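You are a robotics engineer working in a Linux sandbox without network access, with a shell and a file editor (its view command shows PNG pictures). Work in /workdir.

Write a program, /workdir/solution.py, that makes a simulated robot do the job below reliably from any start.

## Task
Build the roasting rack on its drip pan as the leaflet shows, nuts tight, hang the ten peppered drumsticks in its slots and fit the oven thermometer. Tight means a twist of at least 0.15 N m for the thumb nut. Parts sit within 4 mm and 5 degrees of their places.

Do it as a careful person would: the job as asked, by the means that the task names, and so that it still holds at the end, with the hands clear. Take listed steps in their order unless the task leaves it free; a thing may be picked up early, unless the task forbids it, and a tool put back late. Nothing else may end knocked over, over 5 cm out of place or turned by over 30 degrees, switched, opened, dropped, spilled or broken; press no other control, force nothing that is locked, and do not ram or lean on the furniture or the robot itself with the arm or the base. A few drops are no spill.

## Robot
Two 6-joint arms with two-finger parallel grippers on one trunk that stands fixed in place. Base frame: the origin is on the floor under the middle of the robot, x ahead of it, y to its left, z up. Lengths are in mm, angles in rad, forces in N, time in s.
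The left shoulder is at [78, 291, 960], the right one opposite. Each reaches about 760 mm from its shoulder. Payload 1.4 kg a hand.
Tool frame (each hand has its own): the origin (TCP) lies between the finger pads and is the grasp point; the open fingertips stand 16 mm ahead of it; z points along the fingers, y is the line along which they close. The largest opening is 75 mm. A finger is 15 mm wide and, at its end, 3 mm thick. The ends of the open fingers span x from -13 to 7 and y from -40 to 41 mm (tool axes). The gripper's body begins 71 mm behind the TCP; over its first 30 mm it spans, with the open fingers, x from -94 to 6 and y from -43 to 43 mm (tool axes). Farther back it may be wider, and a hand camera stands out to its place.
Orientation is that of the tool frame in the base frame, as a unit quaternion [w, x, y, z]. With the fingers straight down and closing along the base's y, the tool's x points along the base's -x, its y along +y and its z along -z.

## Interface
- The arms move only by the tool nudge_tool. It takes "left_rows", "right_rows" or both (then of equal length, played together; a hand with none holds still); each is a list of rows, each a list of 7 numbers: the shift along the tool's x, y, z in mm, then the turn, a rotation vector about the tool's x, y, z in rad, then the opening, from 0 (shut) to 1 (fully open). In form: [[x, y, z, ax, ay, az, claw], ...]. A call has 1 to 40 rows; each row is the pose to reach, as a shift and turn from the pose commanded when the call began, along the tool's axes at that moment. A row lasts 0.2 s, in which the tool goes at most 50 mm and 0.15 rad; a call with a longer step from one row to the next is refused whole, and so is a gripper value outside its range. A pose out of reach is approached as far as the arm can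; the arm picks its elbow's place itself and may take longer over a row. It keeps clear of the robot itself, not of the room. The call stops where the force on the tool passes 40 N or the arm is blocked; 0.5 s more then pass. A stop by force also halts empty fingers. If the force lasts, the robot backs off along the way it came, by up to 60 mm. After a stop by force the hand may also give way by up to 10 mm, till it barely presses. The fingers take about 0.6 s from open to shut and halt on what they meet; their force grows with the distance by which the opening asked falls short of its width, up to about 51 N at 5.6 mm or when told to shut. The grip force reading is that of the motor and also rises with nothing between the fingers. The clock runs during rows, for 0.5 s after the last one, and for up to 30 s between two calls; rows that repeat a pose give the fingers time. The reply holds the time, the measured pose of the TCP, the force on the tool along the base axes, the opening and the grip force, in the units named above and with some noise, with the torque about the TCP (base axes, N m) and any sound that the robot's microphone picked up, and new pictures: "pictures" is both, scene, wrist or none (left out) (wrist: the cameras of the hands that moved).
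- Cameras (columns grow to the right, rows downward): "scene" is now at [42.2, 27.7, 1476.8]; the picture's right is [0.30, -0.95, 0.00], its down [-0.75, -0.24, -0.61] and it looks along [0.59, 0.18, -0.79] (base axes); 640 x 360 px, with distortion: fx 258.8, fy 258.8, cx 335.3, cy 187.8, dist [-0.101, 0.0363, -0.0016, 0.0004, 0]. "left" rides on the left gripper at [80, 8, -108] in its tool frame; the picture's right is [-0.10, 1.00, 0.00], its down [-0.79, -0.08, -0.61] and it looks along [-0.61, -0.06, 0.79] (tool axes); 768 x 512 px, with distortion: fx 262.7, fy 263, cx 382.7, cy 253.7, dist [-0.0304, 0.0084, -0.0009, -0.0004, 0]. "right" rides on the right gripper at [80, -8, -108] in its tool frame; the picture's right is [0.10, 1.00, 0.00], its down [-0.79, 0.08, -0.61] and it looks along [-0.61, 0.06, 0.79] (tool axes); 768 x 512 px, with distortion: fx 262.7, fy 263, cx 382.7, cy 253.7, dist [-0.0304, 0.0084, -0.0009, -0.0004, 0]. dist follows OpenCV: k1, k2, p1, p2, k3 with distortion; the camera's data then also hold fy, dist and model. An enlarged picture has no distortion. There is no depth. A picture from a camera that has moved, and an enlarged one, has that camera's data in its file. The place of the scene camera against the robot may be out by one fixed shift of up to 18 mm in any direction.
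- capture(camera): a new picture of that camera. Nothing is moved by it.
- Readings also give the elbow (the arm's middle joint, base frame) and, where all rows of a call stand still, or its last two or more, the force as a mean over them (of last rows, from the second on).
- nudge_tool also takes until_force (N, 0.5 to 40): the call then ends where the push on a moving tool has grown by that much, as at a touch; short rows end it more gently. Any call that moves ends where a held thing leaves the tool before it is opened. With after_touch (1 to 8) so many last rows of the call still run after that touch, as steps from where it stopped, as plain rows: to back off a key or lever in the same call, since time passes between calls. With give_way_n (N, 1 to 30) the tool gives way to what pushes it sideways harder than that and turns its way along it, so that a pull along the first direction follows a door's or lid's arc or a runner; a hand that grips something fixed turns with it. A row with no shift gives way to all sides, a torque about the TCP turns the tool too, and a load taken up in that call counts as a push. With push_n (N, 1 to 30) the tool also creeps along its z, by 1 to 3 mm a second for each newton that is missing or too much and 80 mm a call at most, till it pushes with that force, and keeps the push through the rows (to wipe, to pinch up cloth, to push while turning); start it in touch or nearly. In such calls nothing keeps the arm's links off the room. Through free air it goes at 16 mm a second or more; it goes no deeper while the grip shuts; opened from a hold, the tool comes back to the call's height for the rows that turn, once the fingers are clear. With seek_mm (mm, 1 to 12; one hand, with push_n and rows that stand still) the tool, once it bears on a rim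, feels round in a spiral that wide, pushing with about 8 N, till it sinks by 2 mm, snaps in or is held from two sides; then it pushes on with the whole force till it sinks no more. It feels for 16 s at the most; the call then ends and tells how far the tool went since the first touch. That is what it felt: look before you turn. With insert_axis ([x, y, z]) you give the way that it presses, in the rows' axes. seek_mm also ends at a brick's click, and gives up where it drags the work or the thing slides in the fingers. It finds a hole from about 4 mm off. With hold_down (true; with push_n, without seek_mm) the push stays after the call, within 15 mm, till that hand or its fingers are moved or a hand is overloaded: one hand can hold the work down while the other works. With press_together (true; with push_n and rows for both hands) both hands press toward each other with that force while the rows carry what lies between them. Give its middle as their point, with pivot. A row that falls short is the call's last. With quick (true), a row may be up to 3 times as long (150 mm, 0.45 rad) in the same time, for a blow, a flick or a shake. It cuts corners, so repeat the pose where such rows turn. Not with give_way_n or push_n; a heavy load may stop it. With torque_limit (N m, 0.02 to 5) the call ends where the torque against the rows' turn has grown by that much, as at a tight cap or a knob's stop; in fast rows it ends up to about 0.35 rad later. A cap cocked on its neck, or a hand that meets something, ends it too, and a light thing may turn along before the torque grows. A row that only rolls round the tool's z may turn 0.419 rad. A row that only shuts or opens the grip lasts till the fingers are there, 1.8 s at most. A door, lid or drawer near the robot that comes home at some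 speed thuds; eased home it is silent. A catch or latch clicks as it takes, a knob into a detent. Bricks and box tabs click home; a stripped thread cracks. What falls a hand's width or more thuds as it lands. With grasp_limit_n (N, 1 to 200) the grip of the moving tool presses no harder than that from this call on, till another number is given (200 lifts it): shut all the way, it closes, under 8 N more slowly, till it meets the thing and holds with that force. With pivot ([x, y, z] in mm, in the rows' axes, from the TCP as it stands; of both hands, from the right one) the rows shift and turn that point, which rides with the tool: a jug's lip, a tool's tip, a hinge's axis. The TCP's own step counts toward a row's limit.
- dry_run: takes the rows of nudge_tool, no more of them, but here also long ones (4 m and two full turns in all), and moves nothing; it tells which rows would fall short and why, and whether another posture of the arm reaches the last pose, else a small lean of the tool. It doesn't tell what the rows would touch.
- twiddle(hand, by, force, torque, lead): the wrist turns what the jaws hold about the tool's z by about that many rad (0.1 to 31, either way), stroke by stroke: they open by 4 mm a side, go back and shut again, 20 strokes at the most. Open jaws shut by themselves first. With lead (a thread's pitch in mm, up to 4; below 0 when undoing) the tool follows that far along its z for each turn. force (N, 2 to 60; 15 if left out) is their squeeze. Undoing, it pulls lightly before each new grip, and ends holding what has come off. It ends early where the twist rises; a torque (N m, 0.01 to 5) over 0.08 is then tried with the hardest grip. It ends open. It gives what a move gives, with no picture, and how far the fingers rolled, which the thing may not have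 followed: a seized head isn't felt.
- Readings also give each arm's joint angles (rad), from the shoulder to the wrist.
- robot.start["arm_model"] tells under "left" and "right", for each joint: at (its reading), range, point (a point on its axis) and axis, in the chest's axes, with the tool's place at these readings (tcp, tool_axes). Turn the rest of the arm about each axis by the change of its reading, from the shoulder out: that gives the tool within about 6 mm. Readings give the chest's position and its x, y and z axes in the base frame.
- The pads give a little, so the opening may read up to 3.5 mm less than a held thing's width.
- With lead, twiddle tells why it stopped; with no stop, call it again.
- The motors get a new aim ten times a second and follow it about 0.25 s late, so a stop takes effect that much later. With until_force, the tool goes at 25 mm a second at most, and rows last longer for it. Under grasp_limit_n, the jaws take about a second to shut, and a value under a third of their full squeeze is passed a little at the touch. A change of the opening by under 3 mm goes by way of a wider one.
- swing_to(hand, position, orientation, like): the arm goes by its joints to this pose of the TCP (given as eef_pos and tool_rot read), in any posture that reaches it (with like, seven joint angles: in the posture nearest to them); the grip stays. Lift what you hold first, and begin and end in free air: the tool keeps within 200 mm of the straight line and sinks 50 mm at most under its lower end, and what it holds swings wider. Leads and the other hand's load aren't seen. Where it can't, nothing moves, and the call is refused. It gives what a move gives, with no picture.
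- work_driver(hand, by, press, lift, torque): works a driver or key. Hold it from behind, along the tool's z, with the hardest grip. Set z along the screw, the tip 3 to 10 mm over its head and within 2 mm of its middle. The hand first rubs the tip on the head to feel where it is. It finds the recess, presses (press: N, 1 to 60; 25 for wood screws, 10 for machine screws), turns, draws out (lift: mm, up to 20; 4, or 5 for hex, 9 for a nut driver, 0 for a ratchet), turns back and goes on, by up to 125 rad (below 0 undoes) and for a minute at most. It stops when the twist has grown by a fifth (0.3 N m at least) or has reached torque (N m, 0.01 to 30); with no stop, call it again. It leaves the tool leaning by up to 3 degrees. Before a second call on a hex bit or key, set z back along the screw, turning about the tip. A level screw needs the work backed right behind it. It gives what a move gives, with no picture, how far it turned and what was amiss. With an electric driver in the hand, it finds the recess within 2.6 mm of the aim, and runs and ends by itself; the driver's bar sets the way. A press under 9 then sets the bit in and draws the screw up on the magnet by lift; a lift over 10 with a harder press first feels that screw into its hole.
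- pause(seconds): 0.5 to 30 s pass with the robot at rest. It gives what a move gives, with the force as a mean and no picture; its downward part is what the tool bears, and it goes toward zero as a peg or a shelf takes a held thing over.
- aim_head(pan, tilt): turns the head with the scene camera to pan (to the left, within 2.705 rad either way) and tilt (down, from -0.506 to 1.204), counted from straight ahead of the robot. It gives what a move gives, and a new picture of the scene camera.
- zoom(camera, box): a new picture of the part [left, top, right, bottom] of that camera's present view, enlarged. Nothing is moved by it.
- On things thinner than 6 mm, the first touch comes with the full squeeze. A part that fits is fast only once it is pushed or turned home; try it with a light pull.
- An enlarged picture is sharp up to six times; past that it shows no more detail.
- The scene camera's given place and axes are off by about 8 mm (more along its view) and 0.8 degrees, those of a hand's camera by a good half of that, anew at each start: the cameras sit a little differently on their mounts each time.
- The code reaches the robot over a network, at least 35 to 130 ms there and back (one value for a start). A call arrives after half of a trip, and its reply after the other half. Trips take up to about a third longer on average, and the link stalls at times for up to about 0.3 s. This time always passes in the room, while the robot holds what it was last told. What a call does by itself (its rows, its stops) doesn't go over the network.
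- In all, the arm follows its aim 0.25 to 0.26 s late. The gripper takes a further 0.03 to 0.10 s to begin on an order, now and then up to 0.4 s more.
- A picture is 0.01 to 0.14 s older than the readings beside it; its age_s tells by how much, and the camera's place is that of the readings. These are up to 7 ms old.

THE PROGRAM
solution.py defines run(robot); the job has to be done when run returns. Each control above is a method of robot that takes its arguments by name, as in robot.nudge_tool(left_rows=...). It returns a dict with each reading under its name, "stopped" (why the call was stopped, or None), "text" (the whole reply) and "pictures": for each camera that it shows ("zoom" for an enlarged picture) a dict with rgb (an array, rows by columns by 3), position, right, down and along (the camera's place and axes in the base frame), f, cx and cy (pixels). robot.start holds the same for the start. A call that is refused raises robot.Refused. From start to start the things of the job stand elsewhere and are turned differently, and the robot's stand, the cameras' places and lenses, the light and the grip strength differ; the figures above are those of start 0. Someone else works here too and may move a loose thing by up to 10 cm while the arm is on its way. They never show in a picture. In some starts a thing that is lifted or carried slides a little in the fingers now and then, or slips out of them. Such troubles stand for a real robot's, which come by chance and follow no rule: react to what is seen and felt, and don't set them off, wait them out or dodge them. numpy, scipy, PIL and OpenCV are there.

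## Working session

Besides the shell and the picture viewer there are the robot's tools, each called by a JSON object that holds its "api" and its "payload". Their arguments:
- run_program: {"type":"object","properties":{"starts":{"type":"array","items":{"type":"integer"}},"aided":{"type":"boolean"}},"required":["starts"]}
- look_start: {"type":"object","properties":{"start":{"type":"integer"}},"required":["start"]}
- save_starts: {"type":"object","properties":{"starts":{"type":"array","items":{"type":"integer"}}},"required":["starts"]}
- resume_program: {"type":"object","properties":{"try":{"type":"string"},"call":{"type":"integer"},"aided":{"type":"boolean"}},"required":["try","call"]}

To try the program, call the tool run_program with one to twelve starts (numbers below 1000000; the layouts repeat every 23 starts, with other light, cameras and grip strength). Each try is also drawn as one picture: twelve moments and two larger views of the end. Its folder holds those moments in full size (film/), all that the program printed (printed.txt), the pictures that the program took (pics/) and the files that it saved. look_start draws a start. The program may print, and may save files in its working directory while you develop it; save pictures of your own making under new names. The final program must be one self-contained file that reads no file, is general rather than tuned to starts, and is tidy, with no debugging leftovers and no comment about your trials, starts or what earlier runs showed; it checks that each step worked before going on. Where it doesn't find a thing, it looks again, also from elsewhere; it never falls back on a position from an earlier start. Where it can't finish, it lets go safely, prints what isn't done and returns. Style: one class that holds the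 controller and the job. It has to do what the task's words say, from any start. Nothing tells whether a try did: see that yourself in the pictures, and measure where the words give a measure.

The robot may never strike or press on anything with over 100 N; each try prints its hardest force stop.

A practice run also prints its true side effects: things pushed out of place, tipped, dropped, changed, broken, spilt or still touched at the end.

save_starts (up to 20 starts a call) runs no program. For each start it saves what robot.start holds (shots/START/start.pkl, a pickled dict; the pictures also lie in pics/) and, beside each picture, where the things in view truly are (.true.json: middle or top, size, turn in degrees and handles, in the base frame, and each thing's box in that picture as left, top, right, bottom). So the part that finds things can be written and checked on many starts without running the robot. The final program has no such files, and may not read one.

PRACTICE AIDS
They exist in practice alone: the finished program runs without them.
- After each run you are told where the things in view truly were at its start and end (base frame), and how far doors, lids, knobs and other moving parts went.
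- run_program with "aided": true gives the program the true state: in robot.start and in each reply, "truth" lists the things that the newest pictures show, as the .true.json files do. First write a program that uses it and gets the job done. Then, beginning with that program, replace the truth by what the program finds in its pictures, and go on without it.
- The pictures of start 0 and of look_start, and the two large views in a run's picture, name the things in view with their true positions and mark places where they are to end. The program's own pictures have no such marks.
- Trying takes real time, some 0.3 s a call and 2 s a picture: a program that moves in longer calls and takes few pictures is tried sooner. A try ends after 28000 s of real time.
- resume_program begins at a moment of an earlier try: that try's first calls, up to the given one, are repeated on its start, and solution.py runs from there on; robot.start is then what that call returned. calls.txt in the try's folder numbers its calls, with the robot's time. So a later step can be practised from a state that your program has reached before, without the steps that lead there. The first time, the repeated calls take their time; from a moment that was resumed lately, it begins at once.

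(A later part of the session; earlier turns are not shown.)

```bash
            resting = np.array([-MIRROR[hand] * 1.1, -0.1, 1.55, 1.1, 0, 0])
            if hand != but and np.abs(self.joints(hand) - resting).max() > 0.15:
                self.travel(hand, resting)
''')
# ---- looking
sub('e_look.py','''        fixed = np.vstack([mat[np.abs(mat[:, 1]) > 100], rim[~faces(eye, rim)]] + sockets)''','''        fixed = np.vstack([mat[np.abs(mat[:, 1]) > 100], edges_at(self.pan, np.vstack([rim[~faces(eye, rim)]] + sockets))])''')
sub('e_look.py','[::1 if part.fitted else part.kind.landmark]','[::part.kind.landmark]')
swap('e_look.py','    def hand_mask(','    def enlarged(','''    def covered(self, camera, view):
        """The view, with what the robot and its load hide of it masked out."""
        for hand, arm in self.arms.items():
            frames = self.shoulder(hand) @ np.array(link_frames(self.joints(hand)))
            groups = ARM_BALLS + ((1, balls_along((0, 0, 0), (0, 0, 264), 45, 7)), (6, gripper_balls(hand, arm.width)))
            if camera == hand:
                groups = ((6, gripper_balls(hand, arm.width)[:-7]),)
                if arm.part is not None:
                    groups += ((6, part_balls(arm.part.kind, inverse(frames[6]) @ self.held(hand))),)
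            for link, balls in groups if camera in (hand, "scene") else ():
                cover(view.mask, view, placed(frames[link], balls[:, :3]), balls[:, 3] + 4)
        return view

    def picture(self, hand):
        picture = self.call("capture", camera=hand)["pictures"][hand]
        self.arms[hand].read = camera_pose(picture) @ inverse(self.arms[hand].mount)
        return self.covered(hand, make_view(picture, self.camera(hand), self.gains[hand]))

    def balance(self, camera, views):
        """Takes the colour cast out of a camera's pictures, by the colour of the mat."""
        border = rectangle_edges((0, 0, MAT_TOP), np.subtract(MAT_HALF, 10), 6, 10)[:, :3]
        border = border[np.abs(border[:, 1]) > 110]
        colours = np.vstack([sample(view.soft, project(view, border))[in_view(view, project(view, border))] for view in views]) + 1
        self.gains[camera] = self.gains[camera] * np.clip(MAT_COLOUR / np.median(colours / colours[:, 1:2], 0), 0.8, 1.25)

    def zoomed(self, camera, view, middle, half):
        size = np.array(view.image.shape[1::-1], float)
        middle = np.clip(middle, half, size - half)
        window = [int(v) for v in np.r_[middle - half, middle + half]]
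        picture = self.call("zoom", camera=camera, box=window)["pictures"]["zoom"]
        return self.covered(camera, make_view(picture, view.pose, self.gains[camera]))

''')
sub('e_look.py','''        return make_view({"rgb": image, "f": focal, "cx": centre[0], "cy": centre[1]}, view.pose)''','''        picture = {"rgb": image, "f": focal, "cx": centre[0], "cy": centre[1]}
        return self.covered("scene", make_view(picture, view.pose, self.gains["scene"]))''')
sub('e_look.py','''        view.mask = self.hand_mask(hand, view)
''','')
sub('e_look.py','''            view = make_view(picture, camera_pose(picture))
''','''            view = make_view(picture, camera_pose(picture), self.gains["scene"])
''')
sub('e_look.py','''@ self.site
                return fit
''','''@ self.site
                view.pose = self.head_error @ inverse(self.site) @ view.pose
                self.balance("scene", [view])
                return
''')
swap('e_look.py','    def survey(','    def calibrate(','''    def survey(self, points):
        """Turns the head to some points. Gives a plain and an enlarged picture, both matched to the kit."""
        way = placed(self.site, [np.mean(points, 0)])[0] - HEAD
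        picture = self.call("aim_head", pan=float(np.arctan2(way[1], way[0])),
                            tilt=float(min(1.2, np.arctan2(-way[2], np.hypot(*way[:2])))))["pictures"]["scene"]
        read = inverse(self.site) @ camera_pose(picture)
        pose = self.head_error @ read
        views = [self.covered("scene", make_view(picture, pose, self.gains["scene"]))]
        views.append(self.enlarged("scene", views[0], points))
        landmarks = self.landmarks(pose[:3, 3])
        shown = {id(view): thinned(view, landmarks) for view in views}

        def pushed(change):
            return frame((*change[6:8], 0), spin(2, change[8]))

        def shape(change, view):
            edges = shown[id(view)]
            on_pan = (np.abs(edges[:, :2] - self.pan[:2, 3]) < np.add(PAN_HALF, 15)).all(1)
            return edges_at(pose @ inverse(nudged(pose, change)), np.where(on_pan[:, None], edges_at(pushed(change), edges), edges))

        fit = fit_edges(views, shape, [3, 3, 3, 0.3 * DEG, 0.3 * DEG, 0.3 * DEG, 2, 2, 0.7 * DEG], (5, 3, 2, 2))
        if fit.hits >= 40:
            views[0].pose = views[1].pose = nudged(pose, fit.values)
            self.head_error = views[0].pose @ inverse(read)
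            if np.linalg.norm(fit.values[6:] * [1, 1, 150]) > 2.5:
                self.move_pan(pushed(fit.values))
        return views

    def move_pan(self, motion):
        """Records that the pan, with all that is fitted on it, has been pushed by this motion."""
        self.pan = motion @ self.pan
        for part in self.parts:
            if part.fitted:
                part.pose = motion @ part.pose
        (x, y), low = PAN_HALF, TABLE_TOP
        self.obstacles["pan"] = ([block((-x, -y, low), (x, y, PAN_FLOOR), self.pan)]
                                 + [block((-x, side - 2, low), (x, side + 2, PAN_RIM), self.pan) for side in (2 - y, y - 2)]
                                 + [block((end - 2, -y, low), (end + 2, y, PAN_RIM), self.pan) for end in (2 - x, x - 2)])
        self.obstacles["sockets"] = [block((*corner - 10.5, low), (*corner + 10.5, SOCKET_TOP), self.pan) for corner in CORNERS]

''')
sub('a_geo.py','''def block(low, high):
    low, high = np.array(low, float), np.array(high, float)
    return box(frame((low + high) / 2), (high - low) / 2)''','''def block(low, high, pose=np.eye(4)):
    low, high = np.array(low, float), np.array(high, float)
    return box(pose @ frame((low + high) / 2), (high - low) / 2)''')
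sub('e_look.py','''and self.find_fingers(hand, views):
                return
''','''and self.find_fingers(hand, views):
                self.balance(hand, views)
                return
''')
E
python e4.py
cat > ../src/f_find.py <<'E'
    # Finding the parts

    def known(self, kind, fitted=False):
        return [part for part in self.parts if part.kind is kind and part.fitted == fitted and part.pose is not None]

    def missing(self, kind):
        return kind.count - sum(part.kind is kind for part in self.parts)

    def occupant(self, kind, goal, fitted=True):
        """The part of this kind that stands at a goal, if any."""
        return next((part for part in self.known(kind, fitted)
                     if part.pose[2, 2] > 0.9 and np.linalg.norm(part.pose[:3, 3] - goal[:3, 3]) < 26), None)

    def forget(self, parts):
        self.parts = [part for part in self.parts if not any(part is other for other in parts)]

    def ground(self, low, high, step=4.0):
        """Spots on whatever a part can lie on, between two corners."""
        x, y = grid(*(np.arange(max(low[k], TABLE[0][k]), min(high[k], TABLE[1][k]), step) for k in (0, 1)))

        def within(half):
            return (np.abs(x) < half[0]) & (np.abs(y) < half[1])

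        spots = np.c_[x, y, np.select([within(PAN_HALF), within(MAT_HALF)], [PAN_FLOOR, MAT_TOP], TABLE_TOP)]
        if self.known(PLATE, fitted=True):
            spots = np.vstack([spots, spots[within(PLATE_HALF)] * [1, 1, 0] + PLATE_TOP * UP])
        return spots[distances(spots + 20 * UP, self.obstacles["leaflet"]) > 0]

    def unexplained(self, view, but):
        """The view with the pan's edges and the parts on record, but for these, masked out."""
        walls = np.vstack([rectangle_edges((0, 0, z), np.subtract(PAN_HALF, inward), 4, 10)
                           for z, inward in ((PAN_RIM, 1), (PAN_RIM - 8, 3), (PAN_FLOOR, 7), (MAT_TOP, 2))])
        balls = np.vstack([np.c_[walls[:, :3], np.full(len(walls), 4.5)], np.c_[CORNERS, np.full((4, 2), (770, 18))]])
        balls = balls[in_sight(view.pose[:3, 3], balls[:, :3], self.plate_boxes())]
        balls[:, :3] = placed(self.pan, balls[:, :3])
        for part in self.parts:
            if part.pose is not None and not any(part is other for other in but) and not (part.kind is PLATE and part.fitted):
                balls = np.vstack([balls, part_balls(part.kind, part.pose) + [0, 0, 0, 3 + 12 * (part.kind is PLATE)]])
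        return Record(**{**vars(view), "mask": cover(view.mask.copy(), view, balls[:, :3], balls[:, 3])})

    def plate_boxes(self):
        return [each for plate in self.known(PLATE, fitted=True) for each in part_boxes(PLATE, plate.pose)]

    def sighted(self, view, kind, spots, rests, most, but=()):
        """Fits of parts in a view that are neither on record, but for these, nor in each other's way."""
        others, found = self.boxes(skip=FIXTURES + tuple(but)), []
        spots = spots[in_sight(view.pose[:3, 3], spots + 12 * UP, self.plate_boxes())]
        view = self.unexplained(view, tuple(but) + (tuple(self.known(POST)) if kind is LEG else ()))
        for fit in search(view, kind, spots, rests, self.random, most):
            balls = part_balls(kind, fit.pose)
            if fit.score > 0.33 and fit.share > 0.55 and (distances(balls[:, :3], others) > 0.4 * balls[:, 3]).all():
                found.append(fit)
                others = others + part_boxes(kind, fit.pose)
        return found[:most]

    def take_stock(self, view, kind, spots):
        """Puts the missing parts of a kind that a view shows on record."""
        for rests in (kind.rests[:1], kind.rests) if kind is LEG else (kind.rests,):
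            for fit in self.sighted(view, kind, spots, rests, self.missing(kind)) if self.missing(kind) else ():
                self.parts.append(Record(kind=kind, pose=fit.pose, fitted=False, tight=False, score=fit.score))

    def overview(self, kinds):
        """Looks over the table with the head, for the missing parts of these kinds."""
        self.park()
        view = self.panorama(corners_of((*np.subtract(TABLE[0], 25), TABLE_TOP), (*TABLE[1], TABLE_TOP + 40)))
        for kind in kinds:
            spots = self.ground(*TABLE)
            for name, spot in self.vain_spots:
                spots = spots[(np.linalg.norm(spots[:, :2] - spot[:2], axis=1) > 20) | (name != kind.name)]
            self.take_stock(view, kind, spots)

    def aim_hand(self, point, aside=0.0):
        """Brings a hand's camera to where it sees a point from about this far aside; returns that hand, if any."""
        turned_by, lean, distance = grid(np.arange(-90, 91, 15) * DEG, np.arange(-20, 50, 15) * DEG, (200, 260, 320))
        options = []
        for hand in HANDS:
            way = point - self.shoulder(hand)[:3, 3]
            eyes = self.arms[hand].mount[:3, 3] + distance[:, None] * np.array([-0.35, 0, 0.94])
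            tools = frame(point, pointing(np.arctan2(way[1], way[0]) + turned_by, lean)) @ frame(-eyes)
            costs = self.strain(hand, tools[:, None], self.boxes(), FULL_OPENING, least=7.9)
            costs += 2 * np.abs(turned_by - aside) + np.abs(lean) + distance / 200 + np.linalg.norm(way) / 300
            options.append((costs.min(), hand, tools[costs.argmin()]))
        cost, hand, tool = min(options, key=lambda option: option[0])
        if cost == np.inf:
            return None
        self.park(but=hand)
        self.arms[hand].opening = FULL_OPENING
        self.travel(hand, tool)
        return hand

    def find(self, kinds):
        """Looks for the missing parts of these kinds: with the head, then with the hands from all sides."""
        if any(self.missing(kind) for kind in kinds):
            self.overview(kinds)
        for y, x, aside in zip(*grid((-430, -200, 0, 200, 430), (150, -90), (-0.8, 0.8))):
            hand = any(self.missing(kind) for kind in kinds) and self.aim_hand(np.array([x, y, MAT_TOP]), aside)
            if hand:
                view = self.look(hand)
                for kind in kinds:
                    self.take_stock(view, kind, self.ground((x - 170, y - 170), (x + 170, y + 170)))

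    def close_look(self, hand, part):
        """Finds a part again from the hand above it; False if it is not near its place on record."""
        kind, view, middle = part.kind, self.look(hand), middle_of(part.kind, part.pose)
        near = self.enlarged(hand, view, surroundings(kind, part.pose, 14))
        fits = [refit(near, kind, part.pose, resting_spread(kind), self.boxes(skip=UNSEEN + (part,)), self.random)]
        if kind in (NUT, THERMOMETER):
            spots = self.ground(middle - 14, middle + 14, 2)
            fits += search(near, kind, spots[np.abs(spots[:, 2] - middle[2]) < 45], kind.rests, self.random, 1)
        scores = pose_scores(near, edge_field(near.soft, near.scale), kind, np.array([fit.pose for fit in fits]), 2.5)
        fit = fits[np.argmax(scores + [fit.share for fit in fits])]
        if fit.share > 0.55:
            part.pose = fit.pose
            return True
        for fit in self.sighted(view, kind, self.ground(middle - 130, middle + 130), kind.rests, 1, but=(part,)):
            part.pose = fit.pose
            return False
        self.vain_spots.append((kind.name, middle))
        self.forget([part])
        raise Trouble("a %s is no longer where it was" % kind.name)

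    def sight_plate(self, view, pose, doubt):
        """Fits the plate in a new picture from the head, which has not moved since the view; the doubt is that of its height."""
        near = self.enlarged("scene", view, placed(pose, corners_of((-170, -85, 0), (170, 85, 0))))
        return refit(near, PLATE, pose, np.diag([3, 3, doubt, doubt / 150, doubt / 150, 0.03]) ** 2, (), self.random)

    def check_hold(self, hand):
        """Measures how the part lies between the fingers."""
        self.check_grip(hand)
        arm = self.arms[hand]
        kind, view = arm.part.kind, self.look(hand)
        tool, fingers = self.tool(hand), finger_boxes(arm.width)
        hold = inverse(tool) @ self.held(hand)
        near = self.enlarged(hand, view, surroundings(kind, tool @ hold, 22 if kind is LEG else 10))
        near = Record(**{**vars(near), "pose": inverse(tool) @ view.pose, "mask": None})
        # The part can slide along the pads, most of all downward, and turn about the point where they meet it.
        lever = middle_of(kind, hold) - [0, 0, 8]
        slopes = np.block([[np.eye(3), np.cross(np.eye(3), lever).T], [np.zeros((3, 3)), np.eye(3)]])
        spread = slopes @ np.diag([1.5, 0.7, 1.5, 0.012, kind.play, 0.02]) ** 2 @ slopes.T
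        fit = refit(near, kind, hold, spread, fingers, self.random)
        for slip in range(-6, 28 if kind is LEG else 10, 3) if fit.share < 0.85 else ():
            slipped = fit_part([near], kind, shifted(hold, -slip * tool[2, :3] * [1, 0, 1]), spread, fingers)
            fit = slipped if slipped.share > fit.share + 0.06 else fit
        if fit.share > 0.45:
            arm.hold = fit.pose
        return fit

    def sight_fitted(self, part, camera, view):
        """Fits a part that should be in its place, from a camera that has not moved since the view."""
        kind = part.kind
        near = self.enlarged(camera, view, surroundings(kind, part.pose, 12))
        return refit(near, kind, part.pose, np.diag(kind.doubt) ** 2, self.boxes(skip=UNSEEN + (part,)), self.random)

    def rack_view(self):
        self.park()
        return self.survey(placed(self.pan, corners_of((-170, -95, PAN_FLOOR), (170, 95, PLATE_TOP + 20))))[0]

    def confirm(self, part, goal, camera, view=None):
        """Makes sure that a part is in its place; what one camera doubts, the other kind of camera settles."""
        kind = part.kind

        def miss(fit):
            offset = (fit.pose[:3, 3] - goal[:3, 3]) * [1, 1, kind is not NUT]
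            return np.linalg.norm(offset) if fit.share > 0.5 else np.inf

        fit = self.sight_fitted(part, camera, view or self.look(camera))
        if miss(fit) > PLACE_TOLERANCE:
            other = "scene" if camera in HANDS else self.aim_hand(placed(part.pose, [kind.holds.heights[0] * UP])[0])
            if other:
                fit = min(fit, self.sight_fitted(part, other, self.rack_view() if other == "scene" else self.look(other)), key=miss)
        if miss(fit) == np.inf:
            self.forget([part])
            raise Trouble("a %s is not in its place" % kind.name)
        if miss(fit) > PLACE_TOLERANCE and kind is not NUT:
            part.pose, part.fitted = fit.pose, False
            raise Trouble("a %s sits %.1f mm off its place" % (kind.name, miss(fit)))
        return fit
E
cat > ../src/g_handle.py <<'E'

    # Handling

    def backed_off(self, tools, distance):
        """Tool poses drawn back, half along the fingers and half upward."""
        return shifted(tools, distance * unit(UP - tools[..., :3, 2]))

    def awkwardness(self, tools):
        """The camera has to look down on the work, and level jaws are best."""
        return 30 * np.maximum(tools[..., 2, :3] @ CAMERA_AXIS + 0.4, 0) ** 2 + 2 * np.abs(tools[..., 2, 1])

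    def hold_costs(self, kind, poses, skip=()):
        """For each pose of a part, and each hold of either hand: the cost of that hold, and the tool's pose."""
        holds = kind.holds
        alike = poses[:, None] @ frame(axes=spin(2, np.arange(kind.alike) * 2 * np.pi / kind.alike))
        tools = alike[:, None] @ holds.tools[:, None]
        widths = np.broadcast_to(holds.widths[:, None], tools.shape[:3])
        likely = (tools[..., 2, 2] < -0.1) & (np.abs(tools[..., 2, 1]) < 0.55) & np.isfinite(holds.costs)[:, None]
        boxes, results = self.boxes(skip=skip), []
        for hand in HANDS:
            costs = np.full(tools.shape[:3], np.inf)
            for k, width in zip(*grid(np.arange(len(poses)), np.unique(holds.widths))):
                chosen = likely[k] & (widths[k] == width)
                if chosen.any():
                    some = tools[k, chosen]
                    ways = np.stack([some, shifted(some, 32 * UP), self.backed_off(some, 50)], 1)
                    costs[k, chosen] = self.strain(hand, ways, boxes, width + JAW_ROOM) + self.awkwardness(some)
            best = costs.argmin(2)
            results.append((costs.min(2) + holds.costs / 2, np.take_along_axis(tools, best[..., None, None, None], 2)[:, :, 0]))
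        return [np.concatenate(each, 1) for each in zip(*results)]

    def slot_costs(self, goal, skip):
        """The same for a drumstick in its slot. It swings in the fingers, so every hold leads to the hand's best pose."""
        heading, lean = grid(np.arange(0, 360, 7.5) * DEG, np.arange(0, 80, 10) * DEG)
        tools = knuckle_holds(knuckle_of(goal), heading, lean)
        outside = shifted(tools, (0, 60 * np.sign(goal[1, 3]), 9))
        ways = np.stack([shifted(tools, 7 * UP), outside, self.backed_off(tools, 50)], 1)
        costs = np.array([self.strain(hand, ways, self.boxes(skip=skip), 28 + JAW_ROOM) for hand in HANDS])
        costs += self.awkwardness(tools) + 3 * np.abs(np.cos(heading))
        count = len(DRUMSTICK.holds.costs)
        return np.repeat(costs.min(1), count)[None], np.repeat(tools[costs.argmin(1)], count, 0)[None]

    def stops(self, kind, goal):
        """Poses in which a part can be set down on its way to a goal."""
        if kind is LEG:
            sockets = self.pan @ frame(np.c_[CORNERS, np.full(4, PAN_FLOOR)])
            return np.array([socket for socket in sockets if np.linalg.norm(socket - goal) > 10
                             and not self.occupant(LEG, socket) and not self.occupant(LEG, socket, fitted=False)])
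        if kind not in (NUT, THERMOMETER):
            return ()
        spots = np.c_[np.array(grid(np.arange(-120, 121, 30), np.arange(-390, 391, 30))).T, np.full(9 * 27, MAT_TOP)]
        spots = spots[distances(spots + 12 * UP, self.boxes(skip=("ground", "robot"))) > (40 if kind is NUT else 70)]
        chosen = []
        for hand, out in zip(*grid(HANDS, (260, 360, 460))) if len(spots) else ():
            reach = np.linalg.norm(spots[:, :2] - self.shoulder(hand)[:2, 3], axis=1)
            chosen.append(np.argmin(np.abs(reach - out) + 0.15 * np.abs(spots[:, 1]) + 500 * (spots[:, 1] * MIRROR[hand] > 0)))
        poses = [posed(kind, spot + height * UP, spin(2, heading * DEG) @ spin(1, tilt * DEG))
                 for spot in spots[sorted(set(chosen))] for tilt, height, headings in kind.rests[:2]
                 for heading in range(0, 360, 30 if tilt else 360)]
        return np.array(poses + [self.pan @ frame((x, 0, PLATE_TOP)) for x in (-100, -55, 55) if kind is NUT])

    def next_move(self, kind, goal):
        """The first move that takes a part to a goal: the part, the hand, its hold and pose, and where it goes next.

        Where no one hold serves well all the way, the part is set down at stops and taken anew."""
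        holds, astray = kind.holds, self.occupant(kind, goal, fitted=False)
        parts, skip = ([astray], (astray,)) if astray else (self.known(kind), ())
        if not parts:
            raise Trouble("no %s is in sight" % kind.name)
        taking, tools = map(np.concatenate, zip(*(self.hold_costs(kind, part.pose[None], (part,)) for part in parts)))
        (onward,), (ends,) = self.slot_costs(goal, skip) if kind is DRUMSTICK else self.hold_costs(kind, goal[None], skip)
        if kind is DRUMSTICK:
            taking += [[5.0 * (part.pose[1, 3] * goal[1, 3] < 0)] for part in parts]
        places, final = np.repeat(goal[None], len(onward), 0), np.ones(len(onward), bool)
        stops = self.stops(kind, goal)
        if len(stops) and taking.min() + onward.min() + 2 * REGRASP_COST < (taking + onward).min():
            costs, halts = self.hold_costs(kind, stops)
            # A part that is set down one step off its resting tilt settles by itself.
            runs = np.arange(len(onward)).reshape(-1, 36)
            steps = np.array([np.roll(runs, step, 1).ravel() for step in (0, 1, -1)])
            askew = np.array([0, 3, 3] if kind is not LEG else [0, np.inf, np.inf])[:, None]
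            for _ in range(3):
                setting = costs[:, steps] + askew + (costs + onward).min(1)[:, None, None] + REGRASP_COST
                stop, step = np.divmod(setting.reshape(-1, len(onward)).argmin(0), 3)
                better = np.flatnonzero(setting.min((0, 1)) < onward)
                onward[better], places[better], final[better] = setting.min((0, 1))[better], stops[stop[better]], False
                ends[better] = halts[stop[better], steps[step[better], better]]
        which, best = divmod(np.argmin(taking + onward), len(onward))
        if taking[which, best] + onward[best] == np.inf:
            raise Trouble("no %s is within reach" % kind.name)
        hand, k = divmod(best, len(holds.costs))
        return Record(part=parts[which], hand=HANDS[hand], tool=tools[which, best], height=holds.heights[k], width=holds.widths[k],
                      end=ends[best], place=places[best], final=final[best], cost=taking[which, best] + onward[best])

    def lift_way(self, hand, kind, pose):
        """Tool poses that lift a part off its pose. A drumstick is drawn up over its thick end till it hangs."""
        tool = self.tool(hand)
        if kind is not DRUMSTICK or pose[2, 2] > 0.7:
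            way = shifted(tool, np.linspace(0, kind.lift, kind.lift // 8 + 2)[:, None] * UP)
            return way[np.cumprod(self.margin(hand, self.solve(hand, way)) > 0.02).astype(bool)]
        knuckle = knuckle_of(pose)
        inward, outward = unit((self.shoulder(hand)[:3, 3] - knuckle) * [1, 1, 0]), unit(pose[:3, 2] * [-1, -1, 0])
        pull, aside, lean = grid((0, 30, 60, 90), np.arange(-30, 31, 15) * DEG, np.arange(-10, 50, 10) * DEG)
        ends = knuckle_holds(knuckle + 75 * outward + 162 * UP + pull[:, None] * inward, heading_of(tool) + aside, lean)
        changes = np.array([difference(end, tool) for end in ends])
        ways = np.array([[nudged(tool, change * share ** np.array([1.6, 1.6, 1, 1, 1, 1])) for share in np.linspace(0, 1, 17)]
                         for change in changes])
        costs = self.strain(hand, ways[:, 2::2], self.boxes(), 28, least=0.5)
        costs += pull / 40 + 2 * np.abs(aside) + np.linalg.norm(changes[:, 3:], axis=1)
        if costs.min() == np.inf:
            raise Trouble("there is no room to lift a drumstick")
        return ways[costs.argmin()]

    def pick_up(self, move):
        """Takes a part as planned; False if it turns out to lie elsewhere."""
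        hand, part, kind = move.hand, move.part, move.part.kind
        arm, planned = self.arms[hand], part.pose
        self.park(but=hand)
        arm.opening = move.width + JAW_ROOM
        self.travel(hand, self.backed_off(move.tool, 50))
        if not self.close_look(hand, part):
            return False
        grip = frame(move.height * UP)
        shift, (old, new) = (part.pose @ grip - planned @ grip)[:3, 3], (planned[:3, 2], part.pose[:3, 2])
        if np.linalg.norm(shift) > 10 or old @ new < np.cos(9 * DEG):
            return False
        yaw = np.cross(old, new)[2] if abs(old[2]) < 0.9 else difference(part.pose, planned)[5] * (kind.alike < 8)
        tool = nudged(move.tool, np.r_[shift * [1, 1, 0.5], 0, 0, yaw])
        self.slide(hand, self.backed_off(tool, 12), step=16)
        self.slide(hand, tool, step=5)
        self.settle(hand, tool, 1.4)
        width = self.set_jaws(hand, 0, kind.squeeze)
        if not -4.5 < width - move.width < 3 or width < 0.4:
            raise Trouble("the fingers shut to %.1f mm on a %s" % (width, kind.name))
        # The pads centre the part and square it up.
        hold = inverse(self.tool(hand)) @ part.pose @ grip
        hold[1, 3] = 0
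        squared = hold[1, :3] * ([1, 1, 0] if kind is not LEG else np.abs(hold[1, :3]) > 0.7)
        arm.hold = nudged(hold, np.r_[0, 0, 0, np.cross(hold[:3, :3] @ squared, [0, 1, 0])]) @ inverse(grip)
        arm.source, part.pose = part.pose, None
        try:
            arm.lifted = self.lift_way(hand, kind, arm.source)
        except Trouble:
            part.pose = arm.source
            raise
        arm.part, arm.grip_width = part, width
        self.follow(hand, self.solve(hand, arm.lifted))
        self.check_grip(hand)
        return True

    def check_grip(self, hand):
        arm = self.arms[hand]
        if arm.width < 0.6 * arm.grip_width:
            name = arm.part.kind.name
            self.forget([arm.part])
            arm.part = None
            raise Trouble("a %s slipped out of the fingers" % name)

    def carrying(self, hand, place, tool):
        """The tool pose, near this one, that puts the held part at a place."""
        arm = self.arms[hand]
        if arm.part.kind is DRUMSTICK:
            return shifted(tool, knuckle_of(place) - knuckle_of(tool @ arm.hold))
        sector = 2 * np.pi / arm.part.kind.alike
        about = (inverse(place) @ tool @ arm.hold)[:2, :2]
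        about = np.arctan2(about[1, 0] - about[0, 1], about[0, 0] + about[1, 1])
        about = about if sector < 0.5 else np.round(about / sector) * sector
        return place @ frame(axes=spin(2, about)) @ inverse(arm.hold)

    def let_go(self, hand, pose, fitted=False):
        """Opens the fingers, with the arm's push taken off first, and draws the hand back. Returns the part."""
        arm = self.arms[hand]
        self.slide(hand, self.tool(hand), learn=False)
        part, arm.part = arm.part, None
        part.pose, part.fitted = pose, fitted
        self.draw_back(hand)
        return part

    def draw_back(self, hand):
        arm = self.arms[hand]
        if arm.opening == 0:
            self.set_jaws(hand, arm.width + JAW_ROOM, 200)
        way = self.solve(hand, self.backed_off(self.tool(hand), np.array([0, 4, 14, 26, 38, 50])[:, None]))
        self.follow(hand, way[np.cumprod(np.isfinite(way).all(1)).astype(bool)])

    def set_down(self, hand, tool, place):
        self.travel(hand, shifted(tool, 25 * UP))
        self.check_grip(hand)
        self.look(hand)
        self.lower(hand, tool, 3)
        self.let_go(hand, place)

    def lower(self, hand, tool, beyond):
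        """Goes down to a tool pose and presses on by some way; returns how far above the pose the part stays."""
        self.slide(hand, shifted(tool, -beyond * UP), step=4, learn=False)
        return ((self.tool(hand) - tool) @ self.arms[hand].hold[:, 3])[2]

    def stir(self, hand, tool, radius, twist=0.0, turns=3):
        """Feels round a tool pose in a widening spiral, and comes back to it."""
        share = np.linspace(0.03, 1, 10 * turns)
        angle = 2 * np.pi * turns * share + self.random.uniform(0, 2 * np.pi)
        size = np.sqrt(share)[:, None]
        changes = size * np.c_[radius * np.cos(angle), radius * np.sin(angle), np.zeros((len(share), 3)), twist * np.sin(1.6 * angle)]
        poses = [nudged(tool, change) for change in changes] + [nudged(tool, -0.4 * changes[-1]), tool]
        self.follow(hand, self.solve(hand, np.array(poses)), learn=False)

    def mate(self, hand, place, tool, depth, tolerance=1.0):
        """Lowers the held part to its place, where it has to slip in or over by this depth."""
        arm = self.arms[hand]
        self.travel(hand, shifted(self.carrying(hand, place, tool), (depth + (26 if arm.part.kind is LEG else 16)) * UP))
        for attempt in range(5):
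            self.check_hold(hand)
            tool = self.carrying(hand, place, tool)
            above = shifted(tool, (depth + 4) * UP)
            self.slide(hand, above, step=5)
            if self.settle(hand, above, tolerance, [arm.hold[:3, 3]], height=0.3) < 4 and self.feel_in(hand, tool, depth, 2.5 + attempt):
                return
            self.slide(hand, shifted(tool, (depth + 16) * UP), step=6, learn=False)
        raise Trouble("a %s does not go into its place" % arm.part.kind.name)

    def feel_in(self, hand, tool, depth, radius):
        """From just above: feels for the opening within a radius, then pushes the part home. True if it gets there."""
        height = self.lower(hand, shifted(tool, depth * UP), 6) + depth
        if height > depth - 3:
            self.stir(hand, shifted(tool, (depth - 7) * UP), radius)
            height = ((self.tool(hand) - tool) @ self.arms[hand].hold[:, 3])[2]
        if height > depth - 3:
            return False
        tool = shifted(tool, np.clip(difference(self.tool(hand), tool)[:3], -3, 3) * [1, 1, 0])
        height = self.lower(hand, tool, 6)
        if height > 2.5:
            self.stir(hand, shifted(tool, -9 * UP), 2.5, turns=2)
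            height = self.lower(hand, tool, 9)
        return height < 2.5

    def bring(self, kind, goal):
        """Picks up a part with a hold that serves at the goal; returns the hand and the tool's pose there."""
        for _ in range(10):
            move = self.next_move(kind, goal)
            if not self.pick_up(move):
                continue
            if move.final:
                return move.hand, move.end
            if kind is LEG:
                self.mate(move.hand, move.place, move.end, SOCKET_TOP - PAN_FLOOR)
                self.let_go(move.hand, move.place)
            else:
                self.set_down(move.hand, move.end, move.place)
        raise Trouble("a %s cannot be got into a hold that serves" % kind.name)

    def put_back(self, hand):
        """Returns the held part to where it was taken from."""
        arm = self.arms[hand]
        self.check_grip(hand)
        if arm.part.kind is LEG and arm.source[2, 2] > 0.9:
            self.mate(hand, arm.source, arm.lifted[0], SOCKET_TOP - PAN_FLOOR)
        else:
            self.glide(hand, arm.lifted[-1])
            self.follow(hand, self.solve(hand, arm.lifted[::-1]), learn=False)
        self.let_go(hand, arm.source)

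    def recover(self):
        """Gets both hands empty and clear of the work."""
        for hand, arm in self.arms.items():
            for _ in range(2):
                with suppress(*self.troubles):
                    if arm.part is not None:
                        self.put_back(hand)
            if arm.part is not None:
                self.forget([arm.part])
                arm.part = None
            with suppress(*self.troubles):
                if arm.opening == 0 or self.clearance(hand, self.joints(hand), self.boxes(), arm.width) < 10:
                    self.draw_back(hand)
        with suppress(*self.troubles):
            self.park()

    # Screwing

    def stroke_plan(self, nut):
        """The hand, its lean and the two headings of the longest clockwise stroke round a nut on its stud."""
        seated, plans = shifted(nut.pose, (PLATE_TOP - nut.pose[2, 3]) * UP), []
        for hand, lean in zip(*grid(HANDS, np.arange(0, 70, 10) * DEG)):
            way = seated[:3, 3] - self.shoulder(hand)[:3, 3]
            headings = np.arctan2(way[1], way[0]) + np.arange(93, -94, -3) * DEG
            ways = shifted(nut_holds(seated, headings, lean)[:, None], np.array([[4], [12]]) * UP)
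            free = np.isfinite(self.strain(hand, ways, self.boxes(skip=(nut,)), NUT_OPENING, least=3))
            free &= self.margin(hand, self.solve(hand, ways)).min(1) > 0.15
            plans += [Record(hand=str(hand), lean=lean, first=headings[start], last=headings[end - 1])
                      for start, end in np.flatnonzero(np.diff(np.r_[0, free, 0])).reshape(-1, 2) if end > start + 4]
        if not plans:
            raise Trouble("no hand can turn a nut")
        return max(plans, key=lambda plan: plan.first - plan.last - 0.8 * plan.lean)

    def go_round(self, plan, nut, heading, step, **options):
        """Swings the tool round a nut to a heading; returns the reply and how far the tool is off the nut's axis."""
        hand, middle = plan.hand, (plan.first + plan.last) / 2
        now = middle + (heading_of(self.tool(hand)) - middle + np.pi) % (2 * np.pi) - np.pi
        count = int(abs(heading - now) / step) + 1
        shares = np.r_[0.4, np.arange(1, count) + 0.2, count, count + 0.4] / (count + 0.4)
        reply = self.follow(hand, self.solve(hand, nut_holds(nut.pose, now + (heading - now) * shares, plan.lean)), **options)
        tool = self.tool(hand)
        return reply, np.linalg.norm((tool - nut_holds(nut.pose, heading_of(tool), plan.lean))[:2] @ [-2, 0, 9, 1])

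    def turn_nut(self, plan, nut, angle, force, torque, step):
        """Turns a nut down by an angle, stroke by stroke, in steps of this size. True once it resists with the torque."""
        hand, resists = plan.hand, False
        while angle > 0.05 and not resists:
            self.go_round(plan, nut, plan.first, 0.3, opening=NUT_OPENING, quick=True)
            self.settle(hand, nut_holds(nut.pose, plan.first, plan.lean), 1.7, tries=3)
            if not 18 < self.set_jaws(hand, 0, force) < 27:
                raise Trouble("the fingers miss a nut")
            span = min(angle, plan.first - plan.last)
            count = int(span / (12 * step)) + 1
            for heading in plan.first - span * np.arange(1, count + 1) / count:
                nut.pose = shifted(nut.pose, -min(span / count / (2 * np.pi), nut.pose[2, 3] - PLATE_TOP) * UP)
                reply, aside = self.go_round(plan, nut, heading, step, learn=False, torque_limit=torque, quick=step > 0.14)
                if reply["stopped"] or aside > 5:
                    resists = bool(reply["stopped"])
                    self.set_jaws(hand, NUT_OPENING)
                    break
            angle -= span
        if self.arms[hand].opening == 0:
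            self.set_jaws(hand, NUT_OPENING)
        return resists

    def tighten(self, nut, goal):
        """Runs a nut down its stud, watching its height, until it is seated and resists a twist well over the one asked for."""
        plan = self.stroke_plan(nut)
        hand, resists = plan.hand, False
        for attempt in range(16):
            if np.linalg.norm(self.tool(hand)[:3, 3] - nut.pose[:3, 3]) > 40 or not attempt:
                self.park(but=hand)
                self.arms[hand].opening = NUT_OPENING
                self.travel(hand, self.backed_off(nut_holds(nut.pose, plan.first, plan.lean), 25))
                self.look(hand)
                self.slide(hand, nut_holds(nut.pose, plan.first, plan.lean), step=6)
            height = nut.pose[2, 3] - PLATE_TOP
            if resists and height < 0.9 and self.turn_nut(plan, nut, 0.45, *FINAL_TURN):
                nut.tight = True
                self.draw_back(hand)
                return
            if height > 1.4:
                resists = self.turn_nut(plan, nut, 2 * np.pi * min(height - 1, 2), *RUNNING_TURN)
            else:
                resists = self.turn_nut(plan, nut, 2 * np.pi, *SEATING_TURN)
            height = np.clip(self.confirm(nut, goal, hand).pose[2, 3] - PLATE_TOP, 0, THREAD_LENGTH + 1)
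            nut.pose = shifted(goal, height * UP)
        raise Trouble("a nut does not come tight")
E
cat > ../src/h_job.py <<'E'

    # The job

    def get_ready(self):
        """Finds the kit and measures the errors of both arms."""
        self.parts, self.obstacles, self.site = [], {}, np.eye(4)
        for hand in HANDS:
            pose = self.tool(hand)
            pose[2, 3] = max(pose[2, 3], 1005)
            self.slide(hand, pose, step=30)
        self.park()
        self.find_site()
        self.obstacles = {
            "ground": [block((-240, -620, 600), (600, 620, TABLE_TOP)), block((*np.negative(MAT_HALF), 700), (*MAT_HALF, MAT_TOP))],
            "leaflet": [block((212, -230, 700), (400, 230, 1010))],
            "robot": robot_boxes(inverse(self.site) @ frame(np.mean(list(SHOULDER.values()), 0)))}
        self.move_pan(np.eye(4))
        self.overview((PLATE, DRUMSTICK, LEG, POST, THERMOMETER))
        self.obstacles["holders"] = [box(leg.pose @ frame((0, 0, 9)), (12, 12, 9)) for leg in self.known(LEG) if leg.pose[2, 2] > 0.9]
        self.obstacles["unexplored"] = [block((-210, -600, 700), (600, 600, 920))]
        for hand in HANDS:
            self.calibrate(hand)
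            self.park()
        del self.obstacles["unexplored"]
        self.obstacles["robot"] = robot_boxes(frame(np.mean([self.shoulder(hand)[:3, 3] for hand in HANDS], 0), self.site[:3, :3].T))

    def push_in(self, kind, goal, depth, tolerance=1.0):
        """Fits a leg, a nut or the thermometer, which goes into its place from above by this depth."""
        hand, tool = self.bring(kind, goal)
        self.mate(hand, goal, tool, depth, tolerance)
        self.confirm(self.let_go(hand, goal, fitted=True), goal, hand)

    def fit_plate(self, goal):
        """Puts the plate over the four studs, with the head's camera watching it."""
        on_studs, view = shifted(goal, STUD_LENGTH * UP), self.rack_view()
        hand, tool = self.bring(PLATE, goal)
        arm = self.arms[hand]
        self.travel(hand, shifted(self.carrying(hand, on_studs, tool), 16 * UP))
        fit = self.sight_plate(view, self.held(hand), 2.5)
        for attempt in range(10):
            self.check_grip(hand)
            if fit.share > 0.5:
                arm.hold = inverse(self.tool(hand)) @ fit.pose
            tool = self.carrying(hand, on_studs, tool)
            self.slide(hand, shifted(self.tool(hand), max(0, on_studs[2, 3] + 7 - self.held(hand)[2, 3]) * UP), step=4, learn=False)
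            self.settle(hand, shifted(tool, 5 * UP), 0.8, placed(arm.hold, np.c_[CORNERS, np.zeros(4)]), height=0.2)
            height = self.lower(hand, tool, 5)
            if height > -3.5 and attempt:
                self.stir(hand, shifted(tool, -4 * UP), 2.5, 0.008)
                height = self.lower(hand, tool, 6)
            if height < -3.5 and self.lower(hand, shifted(tool, -STUD_LENGTH * UP), 10) < 8:
                plate = self.let_go(hand, goal, fitted=True)
                self.confirm(plate, goal, "scene", self.rack_view())
                self.forget(self.known(THERMOMETER))
                return
            pose = self.held(hand)
            pose[2, 3] = on_studs[2, 3]
            fit = self.sight_plate(view, pose, 0.4)
        raise Trouble("the plate does not go over the studs")

    def hang_drumstick(self, goal):
        """Slides a drumstick's shank into its slot from the side, and sets its knuckle down on the plate."""
        hand, tool = self.bring(DRUMSTICK, goal)
        arm, outward = self.arms[hand], np.sign(goal[1, 3]) * goal[:3, 1]
        if np.linalg.norm(self.held(hand)[:3, 3] - goal[:3, 3]) < 35:
            tool = self.tool(hand)
        else:
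            self.glide(hand, shifted(self.carrying(hand, goal, tool), 62 * outward + 10 * UP))
            self.check_hold(hand)
            mouth = shifted(self.carrying(hand, goal, tool), 38 * outward + 9 * UP)
            self.slide(hand, mouth, step=8)
            self.settle(hand, mouth, 2.2, height=0.6)
        tool = self.carrying(hand, goal, tool)
        self.slide(hand, shifted(tool, 6 * UP), step=6)
        self.settle(hand, shifted(tool, 5 * UP), 1.0, [knuckle_of(arm.hold)], height=0.3)
        self.lower(hand, tool, 0.5)
        self.check_grip(hand)
        pose = frame(goal[:3, 3], spin(2, heading_of(tool)))
        self.confirm(self.let_go(hand, pose, fitted=True), goal, hand)

    def done(self, kind, place):
        part = self.occupant(kind, self.pan @ frame(place))
        return part is not None and (kind is not NUT or part.tight)

    def fit(self, kind, place):
        """Does one step of the leaflet."""
        if not self.occupant(kind, self.pan @ frame(place)):
            self.find((NUT, THERMOMETER) if kind is NUT else (kind,))
            goal = self.pan @ frame(place)
            if kind is LEG:
                self.push_in(LEG, goal, SOCKET_TOP - PAN_FLOOR)
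            elif kind is PLATE:
                self.fit_plate(goal)
            elif kind is NUT:
                self.push_in(NUT, shifted(goal, THREAD_LENGTH * UP), NUT_SLIP, 0.7)
            elif kind is DRUMSTICK:
                self.hang_drumstick(goal)
            else:
                self.push_in(THERMOMETER, goal, STEM_LENGTH, 0.8)
        if kind is NUT:
            goal = self.pan @ frame(place)
            self.tighten(self.occupant(NUT, goal), goal)
            self.rack_view()

    def inspect(self):
        """Looks over the finished rack; a part that is not in its place goes off the record of what is done."""
        for kind, place in STEPS[len(CORNERS):]:
            goal = self.pan @ frame(place)
            if self.occupant(kind, goal):
                self.confirm(self.occupant(kind, goal), goal, "scene", self.rack_view())
        self.park()

    def insist(self, step, *arguments):
        """Does a step, and after a trouble clears the hands and does it again."""
        for attempts_left in reversed(range(ATTEMPTS)):
            try:
                return step(*arguments)
            except self.troubles:
                self.recover()
                if not attempts_left:
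                    raise

    def complete(self):
        for kind, place in STEPS:
            if not self.done(kind, place):
                self.insist(self.fit, kind, place)

    def work(self):
        try:
            self.insist(self.get_ready)
            self.complete()
            for _ in range(ATTEMPTS):
                with suppress(*self.troubles):
                    self.inspect()
                    print("The rack is built, with its nuts tight, the drumsticks hung and the thermometer fitted.")
                    return
                self.complete()
            raise Trouble("the rack does not pass its last inspection")
        except self.troubles as trouble:
            left = [kind.name for kind, place in STEPS if not self.done(kind, place)]
            print("Stopped, since %s. Not done: %s." % (trouble, ", ".join("%d %s" % (left.count(name), name) for name in dict.fromkeys(left))))
E
cat > ../src/z_run.py <<'E'


def run(robot):
    RackBuilder(robot).work()
E
cat > e5.py <<'E'
from ed import *
sub('a_geo.py','MAT_COLOUR =','TABLE = (-210, -590), (350, 520)\nMAT_COLOUR =')
sub('a_geo.py','\n\ndef frame(','''
# Turning a nut: the squeeze in N, the twist in N m at which to stop, and the angle of a step.
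RUNNING_TURN, SEATING_TURN, FINAL_TURN = (10, 0.25, 0.2), (14, 0.2, 0.07), (25, 0.3, 0.035)
PLACE_TOLERANCE, ATTEMPTS = 2.8, 5


def frame(''')
sub('d_arm.py','        self.robot = robot\n','        self.robot, self.troubles = robot, (Trouble, robot.Refused)\n')
sub('c_parts.py','''    scale = view.focal / np.median(''','''    if not len(spots):
        return []
    scale = view.focal / np.median(''')
E
python e5.py; python -c "from load import *; print('ok')"
```

```text
ok
```

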